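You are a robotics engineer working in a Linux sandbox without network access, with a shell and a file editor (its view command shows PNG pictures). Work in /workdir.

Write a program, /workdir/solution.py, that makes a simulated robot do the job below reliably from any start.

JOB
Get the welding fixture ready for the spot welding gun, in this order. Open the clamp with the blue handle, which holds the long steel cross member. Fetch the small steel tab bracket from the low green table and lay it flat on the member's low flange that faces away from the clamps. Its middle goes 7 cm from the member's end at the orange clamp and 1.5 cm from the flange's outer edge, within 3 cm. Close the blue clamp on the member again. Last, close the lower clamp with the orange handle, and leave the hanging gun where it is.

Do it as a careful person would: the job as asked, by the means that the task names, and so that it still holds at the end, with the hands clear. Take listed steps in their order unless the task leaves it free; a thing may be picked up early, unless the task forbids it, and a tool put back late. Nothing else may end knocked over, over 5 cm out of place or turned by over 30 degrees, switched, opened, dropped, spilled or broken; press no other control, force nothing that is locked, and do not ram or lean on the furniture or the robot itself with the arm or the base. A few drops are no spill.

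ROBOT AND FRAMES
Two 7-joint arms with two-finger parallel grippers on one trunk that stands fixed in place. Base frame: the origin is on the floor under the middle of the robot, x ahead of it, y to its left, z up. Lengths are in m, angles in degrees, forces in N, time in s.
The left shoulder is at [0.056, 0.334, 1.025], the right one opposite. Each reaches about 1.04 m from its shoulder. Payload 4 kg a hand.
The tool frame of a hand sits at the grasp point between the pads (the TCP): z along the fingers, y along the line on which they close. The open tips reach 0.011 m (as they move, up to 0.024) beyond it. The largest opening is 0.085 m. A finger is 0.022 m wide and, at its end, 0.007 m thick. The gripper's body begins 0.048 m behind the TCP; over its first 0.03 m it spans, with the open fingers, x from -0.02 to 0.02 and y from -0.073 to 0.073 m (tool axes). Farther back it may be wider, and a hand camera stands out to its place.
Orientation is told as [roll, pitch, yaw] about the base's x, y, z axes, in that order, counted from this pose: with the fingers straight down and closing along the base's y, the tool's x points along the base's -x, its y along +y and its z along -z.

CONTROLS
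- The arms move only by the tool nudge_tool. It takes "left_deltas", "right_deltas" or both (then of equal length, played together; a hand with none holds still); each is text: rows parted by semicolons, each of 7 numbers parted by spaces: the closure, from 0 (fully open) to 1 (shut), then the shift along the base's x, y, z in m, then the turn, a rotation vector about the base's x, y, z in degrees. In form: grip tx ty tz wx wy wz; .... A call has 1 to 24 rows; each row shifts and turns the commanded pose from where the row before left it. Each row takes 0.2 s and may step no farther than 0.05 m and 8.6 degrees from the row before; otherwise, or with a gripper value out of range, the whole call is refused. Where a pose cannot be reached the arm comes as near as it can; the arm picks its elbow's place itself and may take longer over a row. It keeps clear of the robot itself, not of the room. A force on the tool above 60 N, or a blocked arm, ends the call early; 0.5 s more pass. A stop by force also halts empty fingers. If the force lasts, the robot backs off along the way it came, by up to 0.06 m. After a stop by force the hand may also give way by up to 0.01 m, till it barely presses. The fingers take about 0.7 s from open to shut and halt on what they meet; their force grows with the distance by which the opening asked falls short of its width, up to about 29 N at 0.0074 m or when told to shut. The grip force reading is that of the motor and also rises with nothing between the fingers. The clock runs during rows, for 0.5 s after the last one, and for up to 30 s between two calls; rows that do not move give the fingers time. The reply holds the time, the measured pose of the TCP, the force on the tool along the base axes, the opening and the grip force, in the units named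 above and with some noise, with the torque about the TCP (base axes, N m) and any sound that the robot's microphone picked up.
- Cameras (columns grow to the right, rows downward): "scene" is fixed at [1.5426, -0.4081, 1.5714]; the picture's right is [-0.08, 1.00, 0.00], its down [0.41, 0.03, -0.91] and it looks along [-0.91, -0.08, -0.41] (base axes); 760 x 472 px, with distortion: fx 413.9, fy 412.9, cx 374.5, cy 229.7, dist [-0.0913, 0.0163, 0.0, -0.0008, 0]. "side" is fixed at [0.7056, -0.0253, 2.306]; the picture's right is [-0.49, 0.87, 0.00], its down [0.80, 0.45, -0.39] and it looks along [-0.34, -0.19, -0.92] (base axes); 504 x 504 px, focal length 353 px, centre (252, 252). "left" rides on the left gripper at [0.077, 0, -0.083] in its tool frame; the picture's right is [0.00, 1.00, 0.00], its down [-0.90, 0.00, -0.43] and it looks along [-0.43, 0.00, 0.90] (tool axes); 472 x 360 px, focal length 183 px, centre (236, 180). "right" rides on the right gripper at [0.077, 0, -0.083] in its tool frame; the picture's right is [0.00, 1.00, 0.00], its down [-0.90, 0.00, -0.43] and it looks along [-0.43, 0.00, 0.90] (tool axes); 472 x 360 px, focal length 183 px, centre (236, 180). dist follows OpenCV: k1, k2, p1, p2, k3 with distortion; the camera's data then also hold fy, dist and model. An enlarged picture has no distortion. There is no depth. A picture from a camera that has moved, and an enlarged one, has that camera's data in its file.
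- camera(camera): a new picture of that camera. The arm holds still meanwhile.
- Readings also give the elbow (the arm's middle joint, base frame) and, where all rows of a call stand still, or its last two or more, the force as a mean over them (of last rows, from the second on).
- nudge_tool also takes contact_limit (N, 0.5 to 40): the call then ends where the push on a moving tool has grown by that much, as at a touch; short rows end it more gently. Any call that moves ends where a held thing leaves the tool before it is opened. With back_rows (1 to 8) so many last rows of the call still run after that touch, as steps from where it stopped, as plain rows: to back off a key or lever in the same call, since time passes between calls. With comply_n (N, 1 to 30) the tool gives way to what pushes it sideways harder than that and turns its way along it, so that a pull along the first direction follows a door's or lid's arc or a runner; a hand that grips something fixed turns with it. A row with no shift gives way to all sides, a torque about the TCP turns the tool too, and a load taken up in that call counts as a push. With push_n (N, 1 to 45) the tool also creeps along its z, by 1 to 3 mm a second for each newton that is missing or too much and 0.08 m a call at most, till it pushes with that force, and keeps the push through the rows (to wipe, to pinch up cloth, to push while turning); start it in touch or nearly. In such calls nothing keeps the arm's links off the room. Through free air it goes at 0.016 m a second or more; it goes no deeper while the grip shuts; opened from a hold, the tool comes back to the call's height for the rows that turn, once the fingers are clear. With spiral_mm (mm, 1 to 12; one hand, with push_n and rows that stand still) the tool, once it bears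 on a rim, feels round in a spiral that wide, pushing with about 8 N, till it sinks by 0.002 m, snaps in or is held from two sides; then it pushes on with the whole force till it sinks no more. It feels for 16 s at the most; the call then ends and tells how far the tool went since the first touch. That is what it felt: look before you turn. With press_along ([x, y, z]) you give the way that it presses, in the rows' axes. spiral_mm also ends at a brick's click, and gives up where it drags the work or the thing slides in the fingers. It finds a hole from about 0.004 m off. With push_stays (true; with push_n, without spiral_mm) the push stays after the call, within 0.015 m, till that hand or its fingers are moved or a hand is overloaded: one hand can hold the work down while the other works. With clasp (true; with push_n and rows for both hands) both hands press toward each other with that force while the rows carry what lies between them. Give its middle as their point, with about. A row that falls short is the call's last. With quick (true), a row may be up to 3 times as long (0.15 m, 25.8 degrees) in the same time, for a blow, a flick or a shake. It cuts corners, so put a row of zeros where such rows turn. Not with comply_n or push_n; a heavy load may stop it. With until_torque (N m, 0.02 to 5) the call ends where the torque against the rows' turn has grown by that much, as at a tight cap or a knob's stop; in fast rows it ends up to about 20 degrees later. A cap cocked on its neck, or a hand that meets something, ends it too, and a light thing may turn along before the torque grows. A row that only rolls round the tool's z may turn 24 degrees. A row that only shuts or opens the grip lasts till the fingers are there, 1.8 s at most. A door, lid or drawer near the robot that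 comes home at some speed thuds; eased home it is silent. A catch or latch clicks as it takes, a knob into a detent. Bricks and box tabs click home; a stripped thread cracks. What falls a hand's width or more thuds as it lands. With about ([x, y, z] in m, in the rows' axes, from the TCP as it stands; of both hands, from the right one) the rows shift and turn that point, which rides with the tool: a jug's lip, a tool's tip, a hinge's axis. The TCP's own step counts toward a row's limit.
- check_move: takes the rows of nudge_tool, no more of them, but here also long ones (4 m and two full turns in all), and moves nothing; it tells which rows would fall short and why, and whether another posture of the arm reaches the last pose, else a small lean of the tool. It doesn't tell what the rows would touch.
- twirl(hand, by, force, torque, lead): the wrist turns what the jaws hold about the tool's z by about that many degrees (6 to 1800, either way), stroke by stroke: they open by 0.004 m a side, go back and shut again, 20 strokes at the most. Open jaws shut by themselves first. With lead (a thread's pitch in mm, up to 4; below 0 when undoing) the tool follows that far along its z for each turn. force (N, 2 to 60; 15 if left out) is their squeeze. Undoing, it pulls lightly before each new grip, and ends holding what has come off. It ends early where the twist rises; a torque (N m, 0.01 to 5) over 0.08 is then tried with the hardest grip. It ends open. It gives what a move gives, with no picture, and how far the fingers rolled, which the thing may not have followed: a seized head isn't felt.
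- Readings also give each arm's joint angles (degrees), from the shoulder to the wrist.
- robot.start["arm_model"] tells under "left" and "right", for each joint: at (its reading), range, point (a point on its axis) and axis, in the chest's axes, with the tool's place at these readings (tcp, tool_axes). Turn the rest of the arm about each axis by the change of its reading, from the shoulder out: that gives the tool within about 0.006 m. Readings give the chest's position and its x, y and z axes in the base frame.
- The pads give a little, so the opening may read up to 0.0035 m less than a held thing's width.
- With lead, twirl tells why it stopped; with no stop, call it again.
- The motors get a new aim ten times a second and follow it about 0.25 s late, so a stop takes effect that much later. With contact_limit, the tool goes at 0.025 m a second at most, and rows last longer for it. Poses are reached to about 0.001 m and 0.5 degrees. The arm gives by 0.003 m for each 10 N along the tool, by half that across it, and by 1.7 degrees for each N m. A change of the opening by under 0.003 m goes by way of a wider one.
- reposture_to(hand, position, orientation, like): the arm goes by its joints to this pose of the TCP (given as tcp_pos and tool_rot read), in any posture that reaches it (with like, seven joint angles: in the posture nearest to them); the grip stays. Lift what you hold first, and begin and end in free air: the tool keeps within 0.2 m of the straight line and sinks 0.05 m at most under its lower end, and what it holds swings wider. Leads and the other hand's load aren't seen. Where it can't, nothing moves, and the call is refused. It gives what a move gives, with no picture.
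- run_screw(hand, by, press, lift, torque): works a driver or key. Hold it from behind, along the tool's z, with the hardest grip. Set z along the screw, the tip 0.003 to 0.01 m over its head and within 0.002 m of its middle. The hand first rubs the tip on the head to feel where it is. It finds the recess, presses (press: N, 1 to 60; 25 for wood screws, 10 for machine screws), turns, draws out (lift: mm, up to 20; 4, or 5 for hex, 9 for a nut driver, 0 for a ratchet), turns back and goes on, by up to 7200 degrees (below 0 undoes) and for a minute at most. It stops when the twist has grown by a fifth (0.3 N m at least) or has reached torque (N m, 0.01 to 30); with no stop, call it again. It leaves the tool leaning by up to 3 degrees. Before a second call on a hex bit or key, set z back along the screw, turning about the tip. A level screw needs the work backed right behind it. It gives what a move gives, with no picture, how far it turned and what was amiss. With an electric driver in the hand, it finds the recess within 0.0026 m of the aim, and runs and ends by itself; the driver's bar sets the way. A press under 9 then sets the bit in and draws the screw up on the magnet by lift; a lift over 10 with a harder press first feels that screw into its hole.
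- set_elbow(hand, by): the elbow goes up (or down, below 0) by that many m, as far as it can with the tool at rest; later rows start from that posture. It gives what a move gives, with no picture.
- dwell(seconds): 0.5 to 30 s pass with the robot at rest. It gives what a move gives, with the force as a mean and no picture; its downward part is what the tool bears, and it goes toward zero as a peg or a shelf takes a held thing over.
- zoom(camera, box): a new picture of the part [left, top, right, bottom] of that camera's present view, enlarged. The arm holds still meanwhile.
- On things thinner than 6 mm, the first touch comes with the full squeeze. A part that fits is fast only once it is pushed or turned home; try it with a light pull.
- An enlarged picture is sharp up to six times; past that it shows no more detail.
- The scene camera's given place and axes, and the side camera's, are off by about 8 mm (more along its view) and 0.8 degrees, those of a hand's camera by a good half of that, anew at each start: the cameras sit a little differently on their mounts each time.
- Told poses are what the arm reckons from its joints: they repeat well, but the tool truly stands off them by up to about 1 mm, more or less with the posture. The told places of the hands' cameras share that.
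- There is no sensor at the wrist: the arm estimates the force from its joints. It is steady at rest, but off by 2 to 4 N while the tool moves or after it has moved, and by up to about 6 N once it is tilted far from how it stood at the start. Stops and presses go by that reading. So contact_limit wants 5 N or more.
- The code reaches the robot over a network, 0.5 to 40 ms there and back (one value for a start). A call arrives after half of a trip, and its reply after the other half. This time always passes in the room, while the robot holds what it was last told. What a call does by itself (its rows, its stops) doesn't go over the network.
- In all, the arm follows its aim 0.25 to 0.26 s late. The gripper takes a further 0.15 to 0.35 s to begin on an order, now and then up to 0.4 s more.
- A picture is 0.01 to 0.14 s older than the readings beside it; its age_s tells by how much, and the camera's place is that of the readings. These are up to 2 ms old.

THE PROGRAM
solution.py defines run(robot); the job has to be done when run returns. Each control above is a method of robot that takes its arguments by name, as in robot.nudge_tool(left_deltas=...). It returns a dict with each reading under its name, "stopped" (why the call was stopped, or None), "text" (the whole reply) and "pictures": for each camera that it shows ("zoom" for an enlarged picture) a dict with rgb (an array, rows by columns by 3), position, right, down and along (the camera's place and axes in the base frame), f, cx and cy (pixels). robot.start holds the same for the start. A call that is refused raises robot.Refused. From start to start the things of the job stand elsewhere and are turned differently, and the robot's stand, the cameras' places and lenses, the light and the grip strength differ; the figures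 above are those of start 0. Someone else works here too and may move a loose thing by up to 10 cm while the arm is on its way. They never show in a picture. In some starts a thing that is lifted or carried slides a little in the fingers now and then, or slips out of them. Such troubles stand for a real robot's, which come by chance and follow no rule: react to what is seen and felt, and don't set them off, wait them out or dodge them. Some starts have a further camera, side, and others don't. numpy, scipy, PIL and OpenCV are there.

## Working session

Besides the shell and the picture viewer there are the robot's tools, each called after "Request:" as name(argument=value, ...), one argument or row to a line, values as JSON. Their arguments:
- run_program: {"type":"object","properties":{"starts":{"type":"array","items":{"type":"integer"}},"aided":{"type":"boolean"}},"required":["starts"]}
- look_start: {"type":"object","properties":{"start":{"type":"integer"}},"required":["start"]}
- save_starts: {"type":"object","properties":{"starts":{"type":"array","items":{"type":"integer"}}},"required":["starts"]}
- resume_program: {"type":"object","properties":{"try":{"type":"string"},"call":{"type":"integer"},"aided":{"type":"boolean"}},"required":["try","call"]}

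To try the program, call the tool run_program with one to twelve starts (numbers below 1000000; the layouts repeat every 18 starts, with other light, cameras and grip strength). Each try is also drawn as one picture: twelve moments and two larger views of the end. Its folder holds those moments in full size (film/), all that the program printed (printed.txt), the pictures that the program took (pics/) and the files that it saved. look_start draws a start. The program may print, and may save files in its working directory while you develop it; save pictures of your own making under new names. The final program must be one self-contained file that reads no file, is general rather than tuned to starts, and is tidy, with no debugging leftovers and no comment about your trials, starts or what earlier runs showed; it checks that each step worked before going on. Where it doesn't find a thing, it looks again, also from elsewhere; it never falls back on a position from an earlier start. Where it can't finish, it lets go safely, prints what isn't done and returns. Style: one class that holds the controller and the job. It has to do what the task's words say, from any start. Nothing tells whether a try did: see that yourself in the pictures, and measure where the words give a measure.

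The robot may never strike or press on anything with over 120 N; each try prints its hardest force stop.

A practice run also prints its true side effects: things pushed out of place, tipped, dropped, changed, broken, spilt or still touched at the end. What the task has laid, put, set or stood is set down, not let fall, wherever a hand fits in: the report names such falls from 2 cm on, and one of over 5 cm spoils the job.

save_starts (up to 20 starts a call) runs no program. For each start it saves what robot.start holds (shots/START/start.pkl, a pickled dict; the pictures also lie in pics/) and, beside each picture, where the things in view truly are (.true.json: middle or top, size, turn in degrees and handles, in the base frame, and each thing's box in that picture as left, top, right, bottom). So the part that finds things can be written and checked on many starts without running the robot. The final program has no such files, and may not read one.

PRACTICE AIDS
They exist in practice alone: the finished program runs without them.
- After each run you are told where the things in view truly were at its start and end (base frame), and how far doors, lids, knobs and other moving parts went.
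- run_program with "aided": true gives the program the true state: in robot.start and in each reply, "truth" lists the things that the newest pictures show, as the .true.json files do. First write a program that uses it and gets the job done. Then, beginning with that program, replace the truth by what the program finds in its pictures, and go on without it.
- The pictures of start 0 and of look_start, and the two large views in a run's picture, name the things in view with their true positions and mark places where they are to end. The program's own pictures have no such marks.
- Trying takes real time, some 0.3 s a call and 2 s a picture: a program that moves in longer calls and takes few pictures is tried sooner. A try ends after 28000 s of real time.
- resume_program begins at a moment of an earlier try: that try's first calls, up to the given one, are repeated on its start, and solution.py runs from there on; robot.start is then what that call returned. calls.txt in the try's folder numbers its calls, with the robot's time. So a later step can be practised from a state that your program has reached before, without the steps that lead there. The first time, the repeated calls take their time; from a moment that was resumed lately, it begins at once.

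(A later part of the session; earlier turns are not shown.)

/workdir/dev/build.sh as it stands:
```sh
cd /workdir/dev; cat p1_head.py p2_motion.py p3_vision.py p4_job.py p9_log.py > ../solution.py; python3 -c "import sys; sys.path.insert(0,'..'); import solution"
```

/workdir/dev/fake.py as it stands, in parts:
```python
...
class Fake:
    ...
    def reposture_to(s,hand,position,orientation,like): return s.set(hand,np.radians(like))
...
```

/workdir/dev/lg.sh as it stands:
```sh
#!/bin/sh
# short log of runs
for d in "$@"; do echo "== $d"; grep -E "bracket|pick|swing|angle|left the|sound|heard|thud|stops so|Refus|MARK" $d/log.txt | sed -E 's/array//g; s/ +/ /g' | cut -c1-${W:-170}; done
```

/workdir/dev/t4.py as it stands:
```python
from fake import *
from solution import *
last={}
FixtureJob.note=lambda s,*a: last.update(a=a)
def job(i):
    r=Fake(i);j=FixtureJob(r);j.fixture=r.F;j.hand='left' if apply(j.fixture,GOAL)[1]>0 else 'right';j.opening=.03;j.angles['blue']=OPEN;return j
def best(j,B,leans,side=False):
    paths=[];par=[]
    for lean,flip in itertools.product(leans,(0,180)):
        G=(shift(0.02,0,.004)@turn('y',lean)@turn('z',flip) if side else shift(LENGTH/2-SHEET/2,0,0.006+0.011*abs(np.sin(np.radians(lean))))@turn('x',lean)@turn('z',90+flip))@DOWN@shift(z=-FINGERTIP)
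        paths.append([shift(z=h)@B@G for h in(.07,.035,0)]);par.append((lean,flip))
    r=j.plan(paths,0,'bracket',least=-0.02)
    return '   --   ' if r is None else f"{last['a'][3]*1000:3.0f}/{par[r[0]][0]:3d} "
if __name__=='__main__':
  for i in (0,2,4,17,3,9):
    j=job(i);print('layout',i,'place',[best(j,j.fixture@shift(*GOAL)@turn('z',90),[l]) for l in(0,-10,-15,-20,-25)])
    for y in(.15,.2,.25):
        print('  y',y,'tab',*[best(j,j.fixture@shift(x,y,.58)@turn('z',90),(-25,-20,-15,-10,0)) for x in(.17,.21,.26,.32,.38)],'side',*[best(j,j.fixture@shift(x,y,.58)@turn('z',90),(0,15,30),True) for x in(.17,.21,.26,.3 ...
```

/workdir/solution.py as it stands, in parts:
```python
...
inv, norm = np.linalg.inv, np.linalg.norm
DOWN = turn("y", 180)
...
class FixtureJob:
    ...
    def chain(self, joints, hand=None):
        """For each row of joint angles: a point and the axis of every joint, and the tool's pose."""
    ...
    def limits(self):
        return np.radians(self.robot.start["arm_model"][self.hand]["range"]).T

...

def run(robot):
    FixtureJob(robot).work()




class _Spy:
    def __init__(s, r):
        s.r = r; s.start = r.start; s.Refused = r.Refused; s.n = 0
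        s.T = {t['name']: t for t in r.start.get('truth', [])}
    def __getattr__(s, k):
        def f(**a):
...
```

```bash
cd /workdir/runs; for s in 0 1 5; do echo == $s; tail -n 8 010_start$s/log.txt | cut -c1-160; tail -n 3 010_start$s/calls.txt | cut -c1-420; done; W=150 ../dev/lg.sh 010_start0 010_start2; grep -A9 "swing blue" 010_start[057]/log.txt | grep nudge | cut -c1-130
```

```text
== 0
42  nudge 100.1 [0.1838 0.1616 1.1013] F [-0.2  2.1  3.4] w 0.0027 23.5 gap [0.026] ["stopped in row 12 (right hand): the force on the tool changed by as much a
43  nudge 101.8 [0.184  0.1614 1.1006] F [-0.1  1.6  0.4] w 0.022 0.1 gap [0.025] []
44  nudge 103.8 [0.1837 0.1614 1.1605] F [-0.3  1.3 -1.3] w 0.022 0.0 gap [0.076] []
45 bracket (array([0.189, 0.127, 1.079]), 85.2, 0.1) near 0.55 ERR [ 1.4 -1.4  0.8] 87.0 0 AT [0.188 0.128 1.078]
46  nudge 106.2 [0.1836 0.1615 1.1605] F [ 0.   1.3 -0.9] w 0.06 0.1 gap [0.074] []
46 plan 29 gap 0.045 slack 0.08 [-24.  19. 107. 140. -97. 106.  46.]
46 route 3
47  rep 109.1 [-1. -0. -3.  0.  1. -1. -0.] None
45 103.8 s zoom
46 106.2 s nudge_tool
47 109.1 s reposture_to
== 1
35  nudge 84.2 [0.2516 0.2642 0.6387] F [ 0.9 -1.9 -1.4] w 0.0215 0.1 gap [0.058] []
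36  nudge 87.0 [0.2489 0.2519 0.6109] F [ 0.4 -0.5  3.4] w 0.0215 0.2 gap [0.049] []
37  nudge 88.7 [0.2487 0.2522 0.6098] F [ 0.6 -0.9  0.2] w 0.0025 18.9 gap [0.051] []
38  nudge 90.6 [0.2553 0.2762 0.6651] F [ 0.2 -0.9 -1.7] w 0.0025 18.9 gap [0.063] []
39  nudge 91.9 [0.2555 0.276  0.6651] F [ 0.4 -0.7 -1.6] w 0.0025 18.4 gap [0.063] []
39 plan 166 gap 0.019 slack 0.35 [ 13.  25.  43.  62. -25.  80.  23.]
39 route 1
40  rep 95.4 [-0.  0. -0. -0.  0. -0.  0.] None
38 90.6 s nudge_tool
39 91.9 s nudge_tool
40 95.4 s reposture_to
== 5
67  nudge 165.9 [0.0133 0.3001 1.0531] F [0.  0.1 0.4] w 0.0603 0.0 gap [0.111] []
68 angle orange right -1.0 0.7 TRUE 0.0
68 plan 457 gap 0.045 slack 0.35 [  12.  -26.   -9.   84. -142.  -89.   34.]
68 route 1
69  rep 169.3 [ 1.  0.  0.  0.  1. -0. -1.] None
70 angle blue right 0.5 0.88 TRUE -0.0
70 angle orange right -1.0 0.9 TRUE 0.0
70 route 2
68 165.9 s zoom
69 169.3 s reposture_to
70 169.4 s zoom
== 010_start0
10 swing blue (-90, 48, 35, 180)
18 angle blue right 87.5 0.73 TRUE 87.8
24 bracket (([0.216, 0.237, 0.591]), 89.5, 0.0) [0.23, 0.25, 0.26, 0.28, 0.38, 0.41, 0.41, 0.65] ERR [ 1.5 -0.1 0.2] 90.0 0 AT [0.214 0.237 0.591]
27 pick -15 0 20
28 bracket (([0.215, 0.236, 0.591]), 89.8, 0.3) near 0.63 ERR [ 1. -1.5 0. ] 90.0 0 AT [0.214 0.237 0.591]
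37 bracket (([0.19, 0.27, 1.14]), 90.7, 2.6) in hand 0.82 [0.0002, -0.0008, 0.0014, -1.5587, 2.0331, 1.0489] ERR [1.2 1.4 1.6] 90.0 1 AT [0.189 0.269 
40 bracket (([0.191, 0.131, 1.119]), 90.6, 1.0) in hand 0.7 [0.0, -0.0004, 0.0001, 0.526, 0.9171, 0.7825] ERR [2.1 1.7 1.6] 89.0 4 AT [0.189 0.129 1.1
45 bracket (([0.189, 0.127, 1.079]), 85.2, 0.1) near 0.55 ERR [ 1.4 -1.4 0.8] 87.0 0 AT [0.188 0.128 1.078]
== 010_start2
13 swing blue (-90, 62, 88, 0)
21 angle blue right 88.0 0.71 TRUE 88.0
24 bracket (([0.374, 0.197, 0.591]), 90.0, 0.0) [0.11, 0.17, 0.2, 0.25, 0.28, 0.29, 0.31, 0.62] ERR [-0.6 -1.3 -2.1] 90.0 0 AT [0.374 0.199 0.593]
28 pick -15 0 10
29 bracket (([0.375, 0.196, 0.59 ]), 90.0, 0.3) near 0.65 ERR [ 1.2 -2.5 -2.6] 90.0 0 AT [0.374 0.199 0.593]
38 bracket (([0.19 , 0.271, 1.138]), 90.8, 2.8) in hand 0.82 [0.0001, -0.0006, -0.0006, -2.2808, 2.0992, 1.0882] ERR [ 1.5 1.1 -1.7] 90.0 0 AT [0.189 
41 bracket (([0.189, 0.131, 1.119]), 90.4, 1.3) in hand 0.74 [0.0003, 0.0, 0.0, 0.8105, 0.744, 0.7462] ERR [ 0.8 0.9 -2.1] 88.0 3 AT [0.189 0.13 1.121
46 bracket (([0.189, 0.127, 1.079]), 87.1, 0.1) near 0.54 ERR [ 1.7 -1.6 -1.4] 88.0 0 AT [0.188 0.129 1.08 ]
51 swing blue (-90, 88, 88, 0)
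59 angle blue right 1.5 0.83 TRUE -0.0
62 swing orange (0, 45, -60, 0)
70 angle orange right -1.0 0.66 TRUE -0.0
72 angle blue right 0.0 0.9 TRUE -0.0
72 angle orange right -1.5 0.9 TRUE -0.0
010_start0/log.txt-11  nudge 26.8 [0.0008 0.0002 1.337 ] F [-0.4  1.8  0.1] w 0.06 0.0 gap [0.121] []
010_start0/log.txt-12  nudge 28.7 [0.0014 0.0007 1.3375] F [ 1.4  1.8 -0.1] w 0.0272 28.1 gap [0.122] []
010_start0/log.txt-13  nudge 30.8 [-0.0211  0.0003  1.3353] F [4.3 1.  0.2] w 0.0272 28.9 gap [0.122] []
010_start0/log.txt-14  nudge 36.2 [-0.1429 -0.0014  1.2188] F [ 3.7 -1.3  2.6] w 0.0268 29.3 gap [0.116] []
010_start0/log.txt-15  nudge 39.4 [-0.1457 -0.0016  1.1957] F [ 1.2 -0.2  2.4] w 0.0268 28.8 gap [0.109] []
010_start0/log.txt-16  nudge 41.8 [-0.1456 -0.0016  1.1957] F [-3.   1.3  1. ] w 0.0604 0.1 gap [0.109] []
010_start0/log.txt-17  nudge 43.1 [-0.2088  0.0428  1.1968] F [0.4 0.1 0.9] w 0.0604 0.1 gap [0.091] []
010_start5/log.txt-11  nudge 26.2 [-0.0007 -0.0006  1.3382] F [-1.4  1.  -0.4] w 0.0601 0.0 gap [0.122] []
010_start5/log.txt-12  nudge 28.1 [-0.0011 -0.0004  1.3384] F [-4.6  2.8 -0.8] w 0.0267 20.8 gap [0.122] []
010_start5/log.txt-13  nudge 30.2 [-0.0211 -0.0009  1.3358] F [ 2.6 -1.5  0.5] w 0.0267 20.9 gap [0.124] []
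010_start5/log.txt-14  nudge 35.5 [-0.1446 -0.0016  1.2199] F [-0.3  0.3  3.8] w 0.0267 20.6 gap [0.117] []
010_start5/log.txt-15  nudge 38.7 [-0.1474 -0.0019  1.1967] F [-0.1 -1.8  5.5] w 0.0267 21.3 gap [0.107] []
010_start5/log.txt-16  nudge 41.0 [-0.1474 -0.0019  1.1967] F [-0.9  1.1  1.3] w 0.0608 0.1 gap [0.107] []
010_start5/log.txt-17  nudge 42.3 [-0.2092  0.0434  1.1974] F [-1.3  1.7  1.7] w 0.0608 0.1 gap [0.089] []
010_start5/log.txt-50  nudge 122.6 [-0.1473 -0.0002  1.1975] F [-1.4  2.8  0.5] w 0.0601 0.0 gap [0.046] []
010_start5/log.txt-51  nudge 124.5 [-0.1477 -0.0002  1.1973] F [-1.7  2.9  0.3] w 0.0272 21.2 gap [0.046] []
010_start5/log.txt-52  nudge 126.6 [-0.1448 -0.0003  1.2193] F [-3.   3.1 -1.2] w 0.0272 20.8 gap [0.046] []
010_start5/log.txt-53  nudge 131.9 [-0.0236  0.0001  1.3359] F [-6.1  1.5 -1.7] w 0.0272 20.3 gap [0.086] []
010_start5/log.txt-54  nudge 136.4 [-0.0016 -0.001   1.3374] F [-30.5  11.   -7.7] w 0.028 20.9 gap [0.088] []
010_start5/log.txt-55  nudge 139.0 [-0.0018 -0.001   1.3377] F [-0.7  0.8  1.4] w 0.0603 0.0 gap [0.089] []
010_start5/log.txt-56  nudge 140.4 [0.0202 0.0733 1.3552] F [0.1 1.  0.9] w 0.0603 0.2 gap [0.143] []
010_start5/log.txt-58  nudge 142.1 [0.02   0.0729 1.3551] F [0.1 1.1 1.2] w 0.0603 0.1 gap [0.142] []
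010_start7/log.txt-14  nudge 33.8 [-0.0001  0.0001  1.3375] F [-2.4 -2.7  4.7] w 0.0603 0.1 gap [0.133] []
010_start7/log.txt-15  nudge 35.8 [-0.0006  0.0002  1.3377] F [-3.1 -3.3  5.1] w 0.0273 22.8 gap [0.133] []
010_start7/log.txt-16  nudge 37.9 [-0.0213 -0.0001  1.3358] F [ 2.3 -0.3  1.9] w 0.0273 22.7 gap [0.133] []
010_start7/log.txt-17  nudge 43.2 [-0.1465 -0.0021  1.2191] F [ 2.7 -5.9  2.8] w 0.0273 22.8 gap [0.082] []
010_start7/log.txt-18  nudge 46.3 [-0.1495 -0.0021  1.1965] F [ 1.5 -7.5  2.7] w 0.0273 22.8 gap [0.068] []
010_start7/log.txt-19  nudge 48.5 [-0.1495 -0.0021  1.1965] F [-0.7 -2.8 -0.1] w 0.0609 0.1 gap [0.068] []
010_start7/log.txt-20  nudge 49.8 [-0.2086  0.0436  1.1974] F [-2.  -3.1 -2.3] w 0.0609 0.1 gap [0.055] []
010_start7/log.txt-57  nudge 140.4 [-0.1476  0.      1.1957] F [-0.8 -3.  -0.9] w 0.06 0.2 gap [0.109] []
010_start7/log.txt-58  nudge 142.3 [-0.1478  0.0003  1.1959] F [-0.9 -3.6  1.4] w 0.0267 22.3 gap [0.11] []
010_start7/log.txt-59  nudge 144.5 [-0.1451  0.0002  1.2178] F [ 0.5 -0.7 -5.3] w 0.0273 22.7 gap [0.108] []
010_start7/log.txt-60  nudge 149.9 [-0.0244  0.0008  1.335 ] F [-4.  -1.2 -4. ] w 0.0273 22.8 gap [0.099] []
010_start7/log.txt-61  nudge 154.4 [-0.      0.      1.3369] F [-23.6  -6.7  -7.4] w 0.0285 23.0 gap [0.109] []
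010_start7/log.txt-62  nudge 157.0 [-0.0001 -0.      1.3373] F [-1.5 -2.   1.6] w 0.0603 0.1 gap [0.106] []
010_start7/log.txt-63  nudge 158.3 [0.0188 0.0563 1.3859] F [-2.4 -3.   1.8] w 0.0603 0.0 gap [0.1] []
010_start7/log.txt-65  nudge 159.9 [0.0189 0.0564 1.3859] F [-2.  -2.9  2.6] w 0.0603 0.0 gap [0.1] []
```

```bash
cd /workdir/runs; W=190 ../dev/lg.sh 010_start1 010_start5 010_start6 010_start7 | grep -v -E "angle|swing"; sed -n '/angle blue/,$p' 010_start1/log.txt | grep -E "plan|rep" | cut -c1-100
```

```text
== 010_start1
25 bracket (([0.336, 0.194, 0.591]), 90.9, 0.0) [0.19, 0.2, 0.28, 0.3, 0.42, 0.43, 0.43, 0.6] ERR [-0.2 0.1 -1.2] 90.0 0 AT [0.336 0.194 0.592]
28 pick -20 180 15
29 bracket (([0.351, 0.184, 0.591]), 71.2, 0.0) near 0.11 ERR [ 80.4 -32.4 -1.2] 129.0 0 AT [0.27 0.215 0.592]
31 bracket (([0.271, 0.216, 0.591]), 128.3, 0.0) [0.18, 0.19, 0.23, 0.29, 0.41, 0.41, 0.41, 0.62] ERR [ 1.4 0.4 -1.2] 129.0 0 AT [0.27 0.215 0.592]
33 pick 20 180 15
34 bracket (([0.269, 0.215, 0.59 ]), 128.4, 0.4) near 0.65 ERR [-1.4 -0.6 -2. ] 129.0 0 AT [0.27 0.215 0.592]
== 010_start5
24 bracket (([0.204, 0.245, 0.591]), 89.8, 0.1) [0.21, 0.23, 0.26, 0.26, 0.27, 0.38, 0.4, 0.63] ERR [ 2.3 0.7 -1.4] 90.0 0 AT [0.201 0.244 0.592]
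26 pick -15 0 20
27 bracket (([0.203, 0.245, 0.59 ]), 89.9, 0.4) near 0.64 ERR [ 1.9 0.8 -2. ] 90.0 0 AT [0.201 0.244 0.592]
36 bracket (([0.19 , 0.271, 1.126]), 91.1, 3.4) in hand 0.78 [0.0004, 0.0005, -0.0127, 3.0226, 1.6299, 0.8174] ERR [ 1.8 2.1 -6.5] 90.0 1 AT [0.188 0.269 1.132]
39 bracket (([0.19 , 0.13 , 1.121]), 89.9, 2.2) in hand 0.68 [0.0003, -0.0005, 0.0012, -2.1271, 0.6033, 0.1877] ERR [ 1.5 2.7 -4.7] 89.0 4 AT [0.188 0.127 1.125]
44 bracket (([0.191, 0.128, 1.078]), 88.3, 0.2) near 0.54 ERR [ 2.1 1.5 -0.9] 88.0 0 AT [0.188 0.127 1.079]
== 010_start6
26 bracket (([0.215, 0.211, 0.591]), 90.0, 0.1) [0.22, 0.28, 0.3, 0.32, 0.32, 0.37, 0.46, 0.65] ERR [ 1.2 -0. -1.2] 90.0 0 AT [0.213 0.211 0.592]
29 pick -15 0 25
30 bracket (([0.214, 0.209, 0.591]), 89.9, 0.5) near 0.65 ERR [ 0.5 -1.8 -1.6] 90.0 0 AT [0.213 0.211 0.592]
39 bracket (([0.19 , 0.271, 1.139]), 90.8, 3.4) in hand 0.77 [0.0002, -0.0003, 0.0, -2.7447, 2.045, 1.089] ERR [ 0.6 1.2 -1. ] 90.0 1 AT [0.189 0.27 1.14 ]
42 bracket (([0.189, 0.13 , 1.118]), 90.0, 0.9) in hand 0.74 [0.0003, -0.0002, -0.0005, -0.1641, 0.7736, 0.362] ERR [ 0.4 1.7 -1.9] 89.0 3 AT [0.189 0.128 1.12 ]
47 bracket (([0.189, 0.128, 1.079]), 87.7, 0.2) near 0.62 ERR [ 0.9 -0.8 -0.6] 88.0 0 AT [0.188 0.129 1.079]
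== 010_start7
29 bracket (([0.24 , 0.233, 0.591]), 134.9, 0.1) [0.13, 0.24, 0.26, 0.27, 0.29, 0.32, 0.42, 0.69] ERR [1.6 0.5 0.9] 135.0 0 AT [0.238 0.234 0.59 ]
33 pick -15 0 5
34 bracket (([0.24 , 0.234, 0.59 ]), 134.9, 0.4) near 0.61 ERR [1.5 1. 0.2] 135.0 0 AT [0.238 0.234 0.59 ]
44 bracket (([0.189, 0.27 , 1.135]), 135.2, 2.4) in hand 0.8 [0.0004, 0.0019, -0.0042, 1.5329, 2.0263, 0.5645] ERR [ 0.3 2.2 -2. ] 135.0 1 AT [0.187 0.269 1.137]
47 bracket (([0.19 , 0.131, 1.112]), 134.9, 2.9) in hand 0.63 [0.0001, -0.0007, -0.0064, -3.0336, 0.3601, 0.459] ERR [-0.1 2.4 -2.6] 134.0 5 AT [0.188 0.129 1.115]
52 bracket (([0.19 , 0.127, 1.079]), 132.6, 0.1) near 0.54 ERR [1.6 1.2 1.5] 133.0 0 AT [0.188 0.128 1.077]
20 plan 222 gap 0.045 slack 0.35 [  39.  -33.   12.   93. -141.  -89.  -22.]
21  rep 54.8 [-2.  0. -0.  0. -1.  1.  1.] None
22 plan 311 gap 0.014 slack 0.35 [ 26.  20.  44.  71. -20.  70.  16.]
22 plan 423 gap 0.018 slack 0.35 [ -34.   26.  -55.   69. -152.  -71.  -17.]
22 plan 282 gap 0.019 slack 0.35 [ 21.  24.  41.  63. -20.  79.  14.]
22 plan 438 gap 0.024 slack 0.35 [ -29.   29.  -52.   61. -152.  -80.  -16.]
22 plan 240 gap 0.024 slack 0.35 [ 18.  28.  40.  54. -22.  88.  14.]
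22 plan 403 gap 0.03 slack 0.35 [ -23.   32.  -46.   52. -153.  -89.  -13.]
22 plan 427 gap 0.014 slack 0.35 [ -36.   30.  -52.   59. -153.  -80.   -8.]
22 plan 227 gap 0.019 slack 0.35 [ 11.  25.  39.  62. -23.  80.  22.]
22 plan 468 gap 0.045 slack 0.35 [  11.   53.   -2.   75. -144.  -45.   -6.]
23  rep 62.4 [-1.  0. -1. -0.  0. -0. -0.] None
24  rep 65.1 [-1.  0. -2. -0.  2. -1. -2.] None
26 plan 327 gap 0.045 slack 0.35 [   2.   67.    3.   73. -150.  -22.  -24.]
27  rep 72.3 [-2.  0. -3. -0.  6. -1. -4.] None
28  rep 73.0 [-2.  0. -3. -0.  6. -1. -4.] None
29 plan 591 gap 0.045 slack 0.35 [   7.   53.   -9.   74. -136.  -48.  -11.]
30  rep 76.0 [-0. -0. -1.  0.  1.  0. -0.] None
32 plan 105 gap 0.045 slack 0.32 [   7.   80.    0.   38. -157.  -73.   20.]
33  rep 83.0 [-1.  0. -4. -0.  4. -1. -1.] None
39 plan 166 gap 0.019 slack 0.35 [ 13.  25.  43.  62. -25.  80.  23.]
40  rep 95.4 [-0.  0. -0. -0.  0. -0.  0.] None
```

View /workdir/runs/010_start1/film.png

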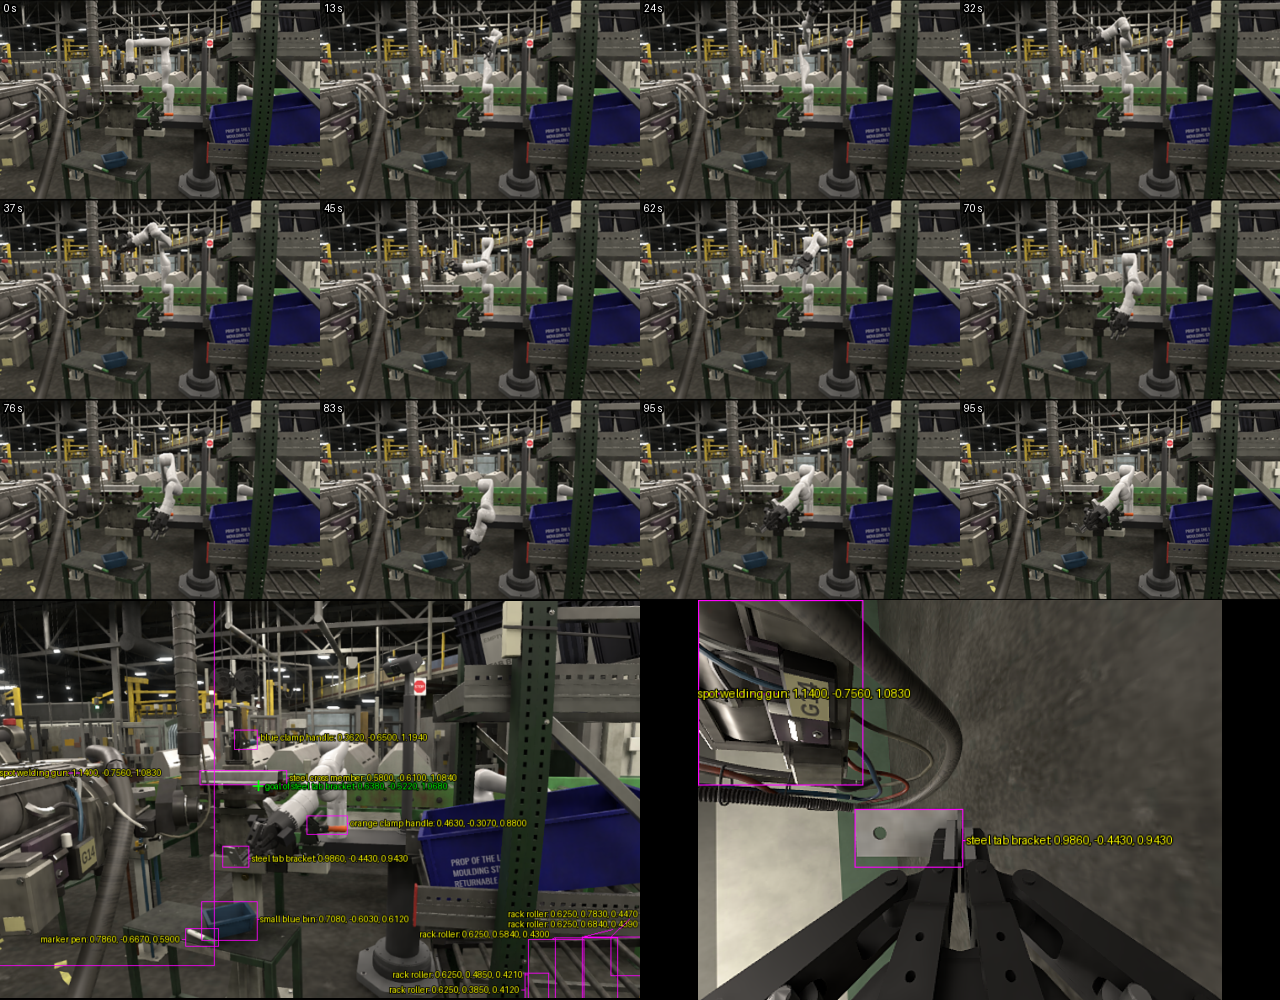

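```bash
cd /workdir/dev; cat > t9.py <<'E'
from t4 import *
j=job(1); print(np.degrees(j.limits()).round())
a=np.radians([7.,80,-4,38,-153,-74,19]); g=np.radians([13.,25,43,62,-25,80,23]); m=(a+g)/2
Q=np.linspace(m,g,9); P=j.chain(Q)[2]
print(P[:,:3,3].round(3), norm(P[:,:3,3]-np.linspace(P[0,:3,3],P[-1,:3,3],9),axis=1).round(3), np.degrees(np.arccos(-P[:,2,2])).round())
L=[dict(position=p[:3,3].round(4).tolist(),orientation=Rotation.from_matrix((p@DOWN)[:3,:3]).as_euler('xyz',degrees=True).round(2).tolist(),like=np.degrees(q).round(1).tolist()) for p,q in zip(P,Q)]
open('../solution.py','w').write(f'''L={L!r}
def run(robot):
    print(robot.start["right_joint angles"], "arm_model" in robot.start)
    at=0
    while at<8:
        for k in range(8,at,-1):
            try:
                r=robot.reposture_to(hand="right",**L[k]); print(at,k,"ok",L[k]["like"],r["right_joint angles"],r["t"]); at=k; break
            except robot.Refused as e: print(at,k,e)
        else: break
''')
E
python3 t9.py
```

```text
[[-175. -126. -175.    2. -175. -117. -175.]
 [ 175.  126.  175.  145.  175.  117.  175.]]
[[ 1.002 -0.31   1.16 ]
 [ 0.985 -0.287  1.182]
 [ 0.959 -0.274  1.191]
 [ 0.925 -0.274  1.19 ]
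 [ 0.883 -0.286  1.183]
 [ 0.833 -0.31   1.173]
 [ 0.774 -0.343  1.165]
 [ 0.707 -0.382  1.159]
 [ 0.632 -0.422  1.16 ]] [0.    0.052 0.086 0.104 0.106 0.094 0.071 0.039 0.   ] [79. 77. 72. 66. 58. 49. 40. 30. 20.]
```

Request:
resume_program(
  try="010_start1",
  call=40,
)

```text
start 1: the program ran to its end; ended at 96 s after 8 calls; force stops 0; side effects: bracket is still touched; bracket doesn't lie flat; picture: runs/011_start1/film.png
truly, at the start (base frame, m): blue clamp handle middle [0.451, -0.65, 1.278], turned to -0.0 degrees (shut 0.0, open 88.0); steel tab bracket middle [0.787, -0.459, 0.591], turned 90.0 degrees; weld spot on the fixture's member top [0.638, -0.522, 1.068], turned 90.0 degrees; orange clamp handle middle [0.463, -0.307, 0.88], turned to 88.0 degrees (shut 0.0, open 88.0); rack roller middle [0.625, 0.584, 0.43], turned to 0.0 degrees (shut 0.0, open 360.0); rack roller middle [0.625, 0.485, 0.421], turned to 0.0 degrees (shut 0.0, open 360.0); rack roller middle [0.625, 0.684, 0.439], turned to 0.0 degrees (shut 0.0, open 360.0); blue clamp arm middle [0.539, -0.65, 1.185], turned to -0.2 degrees (shut -3.0, open 91.0); rack roller middle [0.625, 0.385, 0.412], turned to 0.0 degrees (shut 0.0, open 360.0); steel cross member middle [0.58, -0.61, 1.084], turned 90.0 degrees; rack roller middle [0.625, 0.783, 0.447], turned to 0.0 degrees (shut 0.0, open 360.0); orange clamp arm middle [0.463, -0.388, 0.936], turned to 88.0 degrees (shut -3.0, open 91.0); rack roller middle [0.625, 0.285, 0.404], turned to 0.0 degrees (shut 0.0, open 360.0)
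truly, at the end (base frame, m): blue clamp handle middle [0.362, -0.65, 1.194], turned to 88.0 degrees (shut 0.0, open 88.0); steel tab bracket middle [0.986, -0.443, 0.943], turned 169.0 degrees; weld spot on the fixture's member top [0.638, -0.522, 1.068], turned 90.0 degrees; orange clamp handle middle [0.463, -0.307, 0.88], turned to 88.0 degrees (shut 0.0, open 88.0); rack roller middle [0.625, 0.584, 0.43], turned to 0.0 degrees (shut 0.0, open 360.0); rack roller middle [0.625, 0.485, 0.421], turned to 0.0 degrees (shut 0.0, open 360.0); rack roller middle [0.625, 0.684, 0.439], turned to 0.0 degrees (shut 0.0, open 360.0); rack roller middle [0.625, 0.385, 0.412], turned to 0.0 degrees (shut 0.0, open 360.0); spot welding gun middle [1.14, -0.756, 1.083], turned to 35.0 degrees (shut -180.0, open 180.0); rack roller middle [0.625, 0.783, 0.447], turned to 0.0 degrees (shut 0.0, open 360.0); small blue bin middle [0.708, -0.603, 0.612], turned 128.0 degrees; hex nut middle [0.723, -0.594, 0.59], turned 107.0 degrees; hex nut middle [0.747, -0.624, 0.59], turned 90.0 degrees; hex nut middle [0.7, -0.564, 0.59], turned 124.0 degrees; marker pen middle [0.786, -0.667, 0.59], turned 68.0 degrees; steel cross member middle [0.58, -0.61, 1.084], turned 90.0 degrees
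truly, parts that move: blue clamp handle turns from 0 (shut) to 88 (open) degrees: -0 at the start, -0 to 88 on the way, 88 at the end; orange clamp handle turns from 0 (shut) to 88 (open) degrees: 88 at the start, 88 to 88 on the way, 88 at the end; rack roller turns from 0 (shut) to 360 (open) degrees: 0 at the start, 0 to 0 on the way, 0 at the end; rack roller turns from 0 (shut) to 360 (open) degrees: 0 at the start, 0 to 0 on the way, 0 at the end; rack roller turns from 0 (shut) to 360 (open) degrees: 0 at the start, 0 to 0 on the way, 0 at the end; blue clamp arm turns from -3 (shut) to 91 (open) degrees: -0.2 at the start, -0.2 to 88 on the way, 88 at the end; rack roller turns from 0 (shut) to 360 (open) degrees: 0 at the start, 0 to 0 on the way, 0 at the end; rack roller turns from 0 (shut) to 360 (open) degrees: 0 at the start, 0 to 0 on the way, 0 at the end
[6.8, 66.5, 6.1, 44.5, -119.2, -35.4, 19.5] True
0 8 it found no way there; nothing moved
0 7 it found no way there; nothing moved
0 6 it found no way there; nothing moved
0 5 it found no way there; nothing moved
0 4 it found no way there; nothing moved
0 3 it found no way there; nothing moved
0 2 it found no way there; nothing moved
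0 1 it found no way there; nothing moved
```

```bash
cd /workdir/dev; sed -i 's/m=(a+g)\/2/m=np.radians([6.8, 66.5, 6.1, 44.5, -119.2, -35.4, 19.5])/; s/m,g,9/m,g,19/; s/3\],9)/3],19)/; s/at<8/at<18/; s/range(8,at,-1)/range(min(18,at+7),at,-1)/' t9.py; python3 t9.py | tail -n 8
```

```text
Traceback (most recent call last):
  File "/workdir/dev/t9.py", line 1, in <module>
    from t4 import *
  File "/workdir/dev/t4.py", line 4, in <module>
    FixtureJob.note=lambda s,*a: last.update(a=a)
    ^^^^^^^^^^
NameError: name 'FixtureJob' is not defined
```

Request:
resume_program(
  try="010_start1",
  call=40,
)

```text
start 1: the program ran to its end; ended at 96 s after 8 calls; force stops 0; side effects: bracket is still touched; bracket doesn't lie flat; picture: runs/012_start1/film.png
truly, at the start (base frame, m): blue clamp handle middle [0.451, -0.65, 1.278], turned to -0.0 degrees (shut 0.0, open 88.0); steel tab bracket middle [0.787, -0.459, 0.591], turned 90.0 degrees; weld spot on the fixture's member top [0.638, -0.522, 1.068], turned 90.0 degrees; orange clamp handle middle [0.463, -0.307, 0.88], turned to 88.0 degrees (shut 0.0, open 88.0); rack roller middle [0.625, 0.584, 0.43], turned to 0.0 degrees (shut 0.0, open 360.0); rack roller middle [0.625, 0.485, 0.421], turned to 0.0 degrees (shut 0.0, open 360.0); rack roller middle [0.625, 0.684, 0.439], turned to 0.0 degrees (shut 0.0, open 360.0); blue clamp arm middle [0.539, -0.65, 1.185], turned to -0.2 degrees (shut -3.0, open 91.0); rack roller middle [0.625, 0.385, 0.412], turned to 0.0 degrees (shut 0.0, open 360.0); steel cross member middle [0.58, -0.61, 1.084], turned 90.0 degrees; rack roller middle [0.625, 0.783, 0.447], turned to 0.0 degrees (shut 0.0, open 360.0); orange clamp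 arm middle [0.463, -0.388, 0.936], turned to 88.0 degrees (shut -3.0, open 91.0); rack roller middle [0.625, 0.285, 0.404], turned to 0.0 degrees (shut 0.0, open 360.0)
truly, at the end (base frame, m): blue clamp handle middle [0.362, -0.65, 1.194], turned to 88.0 degrees (shut 0.0, open 88.0); steel tab bracket middle [0.986, -0.443, 0.943], turned 169.0 degrees; weld spot on the fixture's member top [0.638, -0.522, 1.068], turned 90.0 degrees; orange clamp handle middle [0.463, -0.307, 0.88], turned to 88.0 degrees (shut 0.0, open 88.0); rack roller middle [0.625, 0.584, 0.43], turned to 0.0 degrees (shut 0.0, open 360.0); rack roller middle [0.625, 0.485, 0.421], turned to 0.0 degrees (shut 0.0, open 360.0); rack roller middle [0.625, 0.684, 0.439], turned to 0.0 degrees (shut 0.0, open 360.0); rack roller middle [0.625, 0.385, 0.412], turned to 0.0 degrees (shut 0.0, open 360.0); spot welding gun middle [1.14, -0.756, 1.083], turned to 35.0 degrees (shut -180.0, open 180.0); rack roller middle [0.625, 0.783, 0.447], turned to 0.0 degrees (shut 0.0, open 360.0); small blue bin middle [0.708, -0.603, 0.612], turned 128.0 degrees; hex nut middle [0.723, -0.594, 0.59], turned 107.0 degrees; hex nut middle [0.747, -0.624, 0.59], turned 90.0 degrees; hex nut middle [0.7, -0.564, 0.59], turned 124.0 degrees; marker pen middle [0.786, -0.667, 0.59], turned 68.0 degrees; steel cross member middle [0.58, -0.61, 1.084], turned 90.0 degrees
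truly, parts that move: blue clamp handle turns from 0 (shut) to 88 (open) degrees: -0 at the start, -0 to 88 on the way, 88 at the end; orange clamp handle turns from 0 (shut) to 88 (open) degrees: 88 at the start, 88 to 88 on the way, 88 at the end; rack roller turns from 0 (shut) to 360 (open) degrees: 0 at the start, 0 to 0 on the way, 0 at the end; rack roller turns from 0 (shut) to 360 (open) degrees: 0 at the start, 0 to 0 on the way, 0 at the end; rack roller turns from 0 (shut) to 360 (open) degrees: 0 at the start, 0 to 0 on the way, 0 at the end; blue clamp arm turns from -3 (shut) to 91 (open) degrees: -0.2 at the start, -0.2 to -0.2 on the way, -0.2 at the end; rack roller turns from 0 (shut) to 360 (open) degrees: 0 at the start, 0 to 0 on the way, 0 at the end; rack roller turns from 0 (shut) to 360 (open) degrees: 0 at the start, 0 to 0 on the way, 0 at the end
[6.8, 66.5, 6.1, 44.5, -119.2, -35.4, 19.5] True
0 8 it found no way there; nothing moved
0 7 it found no way there; nothing moved
0 6 it found no way there; nothing moved
0 5 it found no way there; nothing moved
0 4 it found no way there; nothing moved
0 3 it found no way there; nothing moved
0 2 it found no way there; nothing moved
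0 1 it found no way there; nothing moved
```

```bash
cd /workdir/dev; sh build.sh; python3 t9.py | tail -n 23; head -c 300 ../solution.py; tail -n 9 ../solution.py
```

```text
[[-175. -126. -175.    2. -175. -117. -175.]
 [ 175.  126.  175.  145.  175.  117.  175.]]
[[ 0.954 -0.428  0.924]
 [ 0.977 -0.416  0.974]
 [ 0.994 -0.4    1.02 ]
 [ 1.005 -0.381  1.062]
 [ 1.009 -0.36   1.098]
 [ 1.008 -0.339  1.128]
 [ 1.002 -0.32   1.151]
 [ 0.992 -0.303  1.168]
 [ 0.977 -0.29   1.179]
 [ 0.959 -0.282  1.184]
 [ 0.937 -0.279  1.185]
 [ 0.911 -0.282  1.183]
 [ 0.882 -0.291  1.178]
 [ 0.85  -0.304  1.173]
 [ 0.813 -0.323  1.167]
 [ 0.774 -0.345  1.162]
 [ 0.73  -0.37   1.159]
 [ 0.683 -0.396  1.158]
 [ 0.632 -0.422  1.16 ]] [0.    0.056 0.106 0.15  0.188 0.217 0.24  0.254 0.261 0.261 0.253 0.239
 0.218 0.191 0.16  0.124 0.085 0.044 0.   ] [60. 65. 70. 74. 76. 78. 78. 77. 75. 72. 68. 63. 58. 52. 46. 40. 33. 27.
 20.]
L=[{'position': [0.9544, -0.4281, 0.9243], 'orientation': [-59.14, 11.37, 60.94], 'like': [6.8, 66.5, 6.1, 44.5, -119.2, -35.4, 19.5]}, {'position': [0.9775, -0.4164, 0.9738], 'orientation': [-64.6, 13.84, 66.69], 'like': [7.1, 64.2, 8.2, 45.5, -114.0, -29.0, 19.7]}, {'position': [0.9942, -0.4002, 1def run(robot):
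    print(robot.start["right_joint angles"], "arm_model" in robot.start)
    at=0
    while at<18:
        for k in range(min(18,at+7),at,-1):
            try:
                r=robot.reposture_to(hand="right",**L[k]); print(at,k,"ok",L[k]["like"],r["right_joint angles"],r["t"]); at=k; break
            except robot.Refused as e: print(at,k,e)
        else: break
```

Request:
resume_program(
  try="010_start1",
  call=40,
)

```text
start 1: the program ran to its end; ended at 105 s after 11 calls; force stops 0; side effects: bracket is still touched; picture: runs/013_start1/film.png
truly, at the start (base frame, m): blue clamp handle middle [0.451, -0.65, 1.278], turned to -0.0 degrees (shut 0.0, open 88.0); steel tab bracket middle [0.787, -0.459, 0.591], turned 90.0 degrees; weld spot on the fixture's member top [0.638, -0.522, 1.068], turned 90.0 degrees; orange clamp handle middle [0.463, -0.307, 0.88], turned to 88.0 degrees (shut 0.0, open 88.0); rack roller middle [0.625, 0.584, 0.43], turned to 0.0 degrees (shut 0.0, open 360.0); rack roller middle [0.625, 0.485, 0.421], turned to 0.0 degrees (shut 0.0, open 360.0); rack roller middle [0.625, 0.684, 0.439], turned to 0.0 degrees (shut 0.0, open 360.0); blue clamp arm middle [0.539, -0.65, 1.185], turned to -0.2 degrees (shut -3.0, open 91.0); rack roller middle [0.625, 0.385, 0.412], turned to 0.0 degrees (shut 0.0, open 360.0); steel cross member middle [0.58, -0.61, 1.084], turned 90.0 degrees; rack roller middle [0.625, 0.783, 0.447], turned to 0.0 degrees (shut 0.0, open 360.0); orange clamp arm middle [0.463, -0.388, 0.936], turned to 88.0 degrees (shut -3.0, open 91.0); rack roller middle [0.625, 0.285, 0.404], turned to 0.0 degrees (shut 0.0, open 360.0)
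truly, at the end (base frame, m): blue clamp handle middle [0.362, -0.65, 1.194], turned to 88.0 degrees (shut 0.0, open 88.0); steel tab bracket middle [0.637, -0.388, 1.135], turned -92.0 degrees; weld spot on the fixture's member top [0.638, -0.522, 1.068], turned 90.0 degrees; orange clamp handle middle [0.463, -0.307, 0.88], turned to 88.0 degrees (shut 0.0, open 88.0); steel cross member middle [0.58, -0.61, 1.084], turned 90.0 degrees; orange clamp arm middle [0.463, -0.388, 0.936], turned to 88.0 degrees (shut -3.0, open 91.0); blue clamp arm middle [0.457, -0.65, 1.279], turned to 88.0 degrees (shut -3.0, open 91.0); rack roller middle [0.625, 0.584, 0.43], turned to 0.0 degrees (shut 0.0, open 360.0); rack roller middle [0.625, 0.485, 0.421], turned to 0.0 degrees (shut 0.0, open 360.0); rack roller middle [0.625, 0.684, 0.439], turned to 0.0 degrees (shut 0.0, open 360.0); rack roller middle [0.625, 0.385, 0.412], turned to 0.0 degrees (shut 0.0, open 360.0); rack roller middle [0.625, 0.783, 0.447], turned to 0.0 degrees (shut 0.0, open 360.0); rack roller middle [0.625, 0.285, 0.404], turned to 0.0 degrees (shut 0.0, open 360.0)
truly, parts that move: blue clamp handle turns from 0 (shut) to 88 (open) degrees: -0 at the start, -0 to 88 on the way, 88 at the end; orange clamp handle turns from 0 (shut) to 88 (open) degrees: 88 at the start, 88 to 88 on the way, 88 at the end; rack roller turns from 0 (shut) to 360 (open) degrees: 0 at the start, 0 to 0 on the way, 0 at the end; rack roller turns from 0 (shut) to 360 (open) degrees: 0 at the start, 0 to 0 on the way, 0 at the end; rack roller turns from 0 (shut) to 360 (open) degrees: 0 at the start, 0 to 0 on the way, 0 at the end; blue clamp arm turns from -3 (shut) to 91 (open) degrees: -0.2 at the start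, -0.2 to 88 on the way, 88 at the end; rack roller turns from 0 (shut) to 360 (open) degrees: 0 at the start, 0 to 0 on the way, 0 at the end; rack roller turns from 0 (shut) to 360 (open) degrees: 0 at the start, 0 to 0 on the way, 0 at the end
[6.7, 66.4, 6.0, 44.7, -119.2, -35.3, 19.6] True
0 7 it found no way there; nothing moved
0 6 it found no way there; nothing moved
0 5 it found no way there; nothing moved
0 4 ok [8.2, 57.3, 14.3, 48.4, -98.3, -9.8, 20.3] [8.4, 57.4, 14.7, 48.4, -97.6, -9.8, 19.2] 97.7
4 11 it found no way there; nothing moved
4 10 it found no way there; nothing moved
4 9 it found no way there; nothing moved
4 8 it found no way there; nothing moved
4 7 ok [9.2, 50.4, 20.4, 51.3, -82.6, 9.5, 20.9] [9.8, 50.5, 21.8, 51.5, -85.1, 9.9, 22.5] 99.5
7 14 ok [11.6, 34.2, 34.8, 58.1, -45.9, 54.4, 22.2] [11.4, 33.9, 34.0, 58.4, -45.4, 53.8, 22.1] 102.7
14 18 ok [13.0, 25.0, 43.0, 62.0, -25.0, 80.0, 23.0] [11.5, 24.6, 40.1, 61.8, -23.4, 79.7, 22.1] 104.8
```

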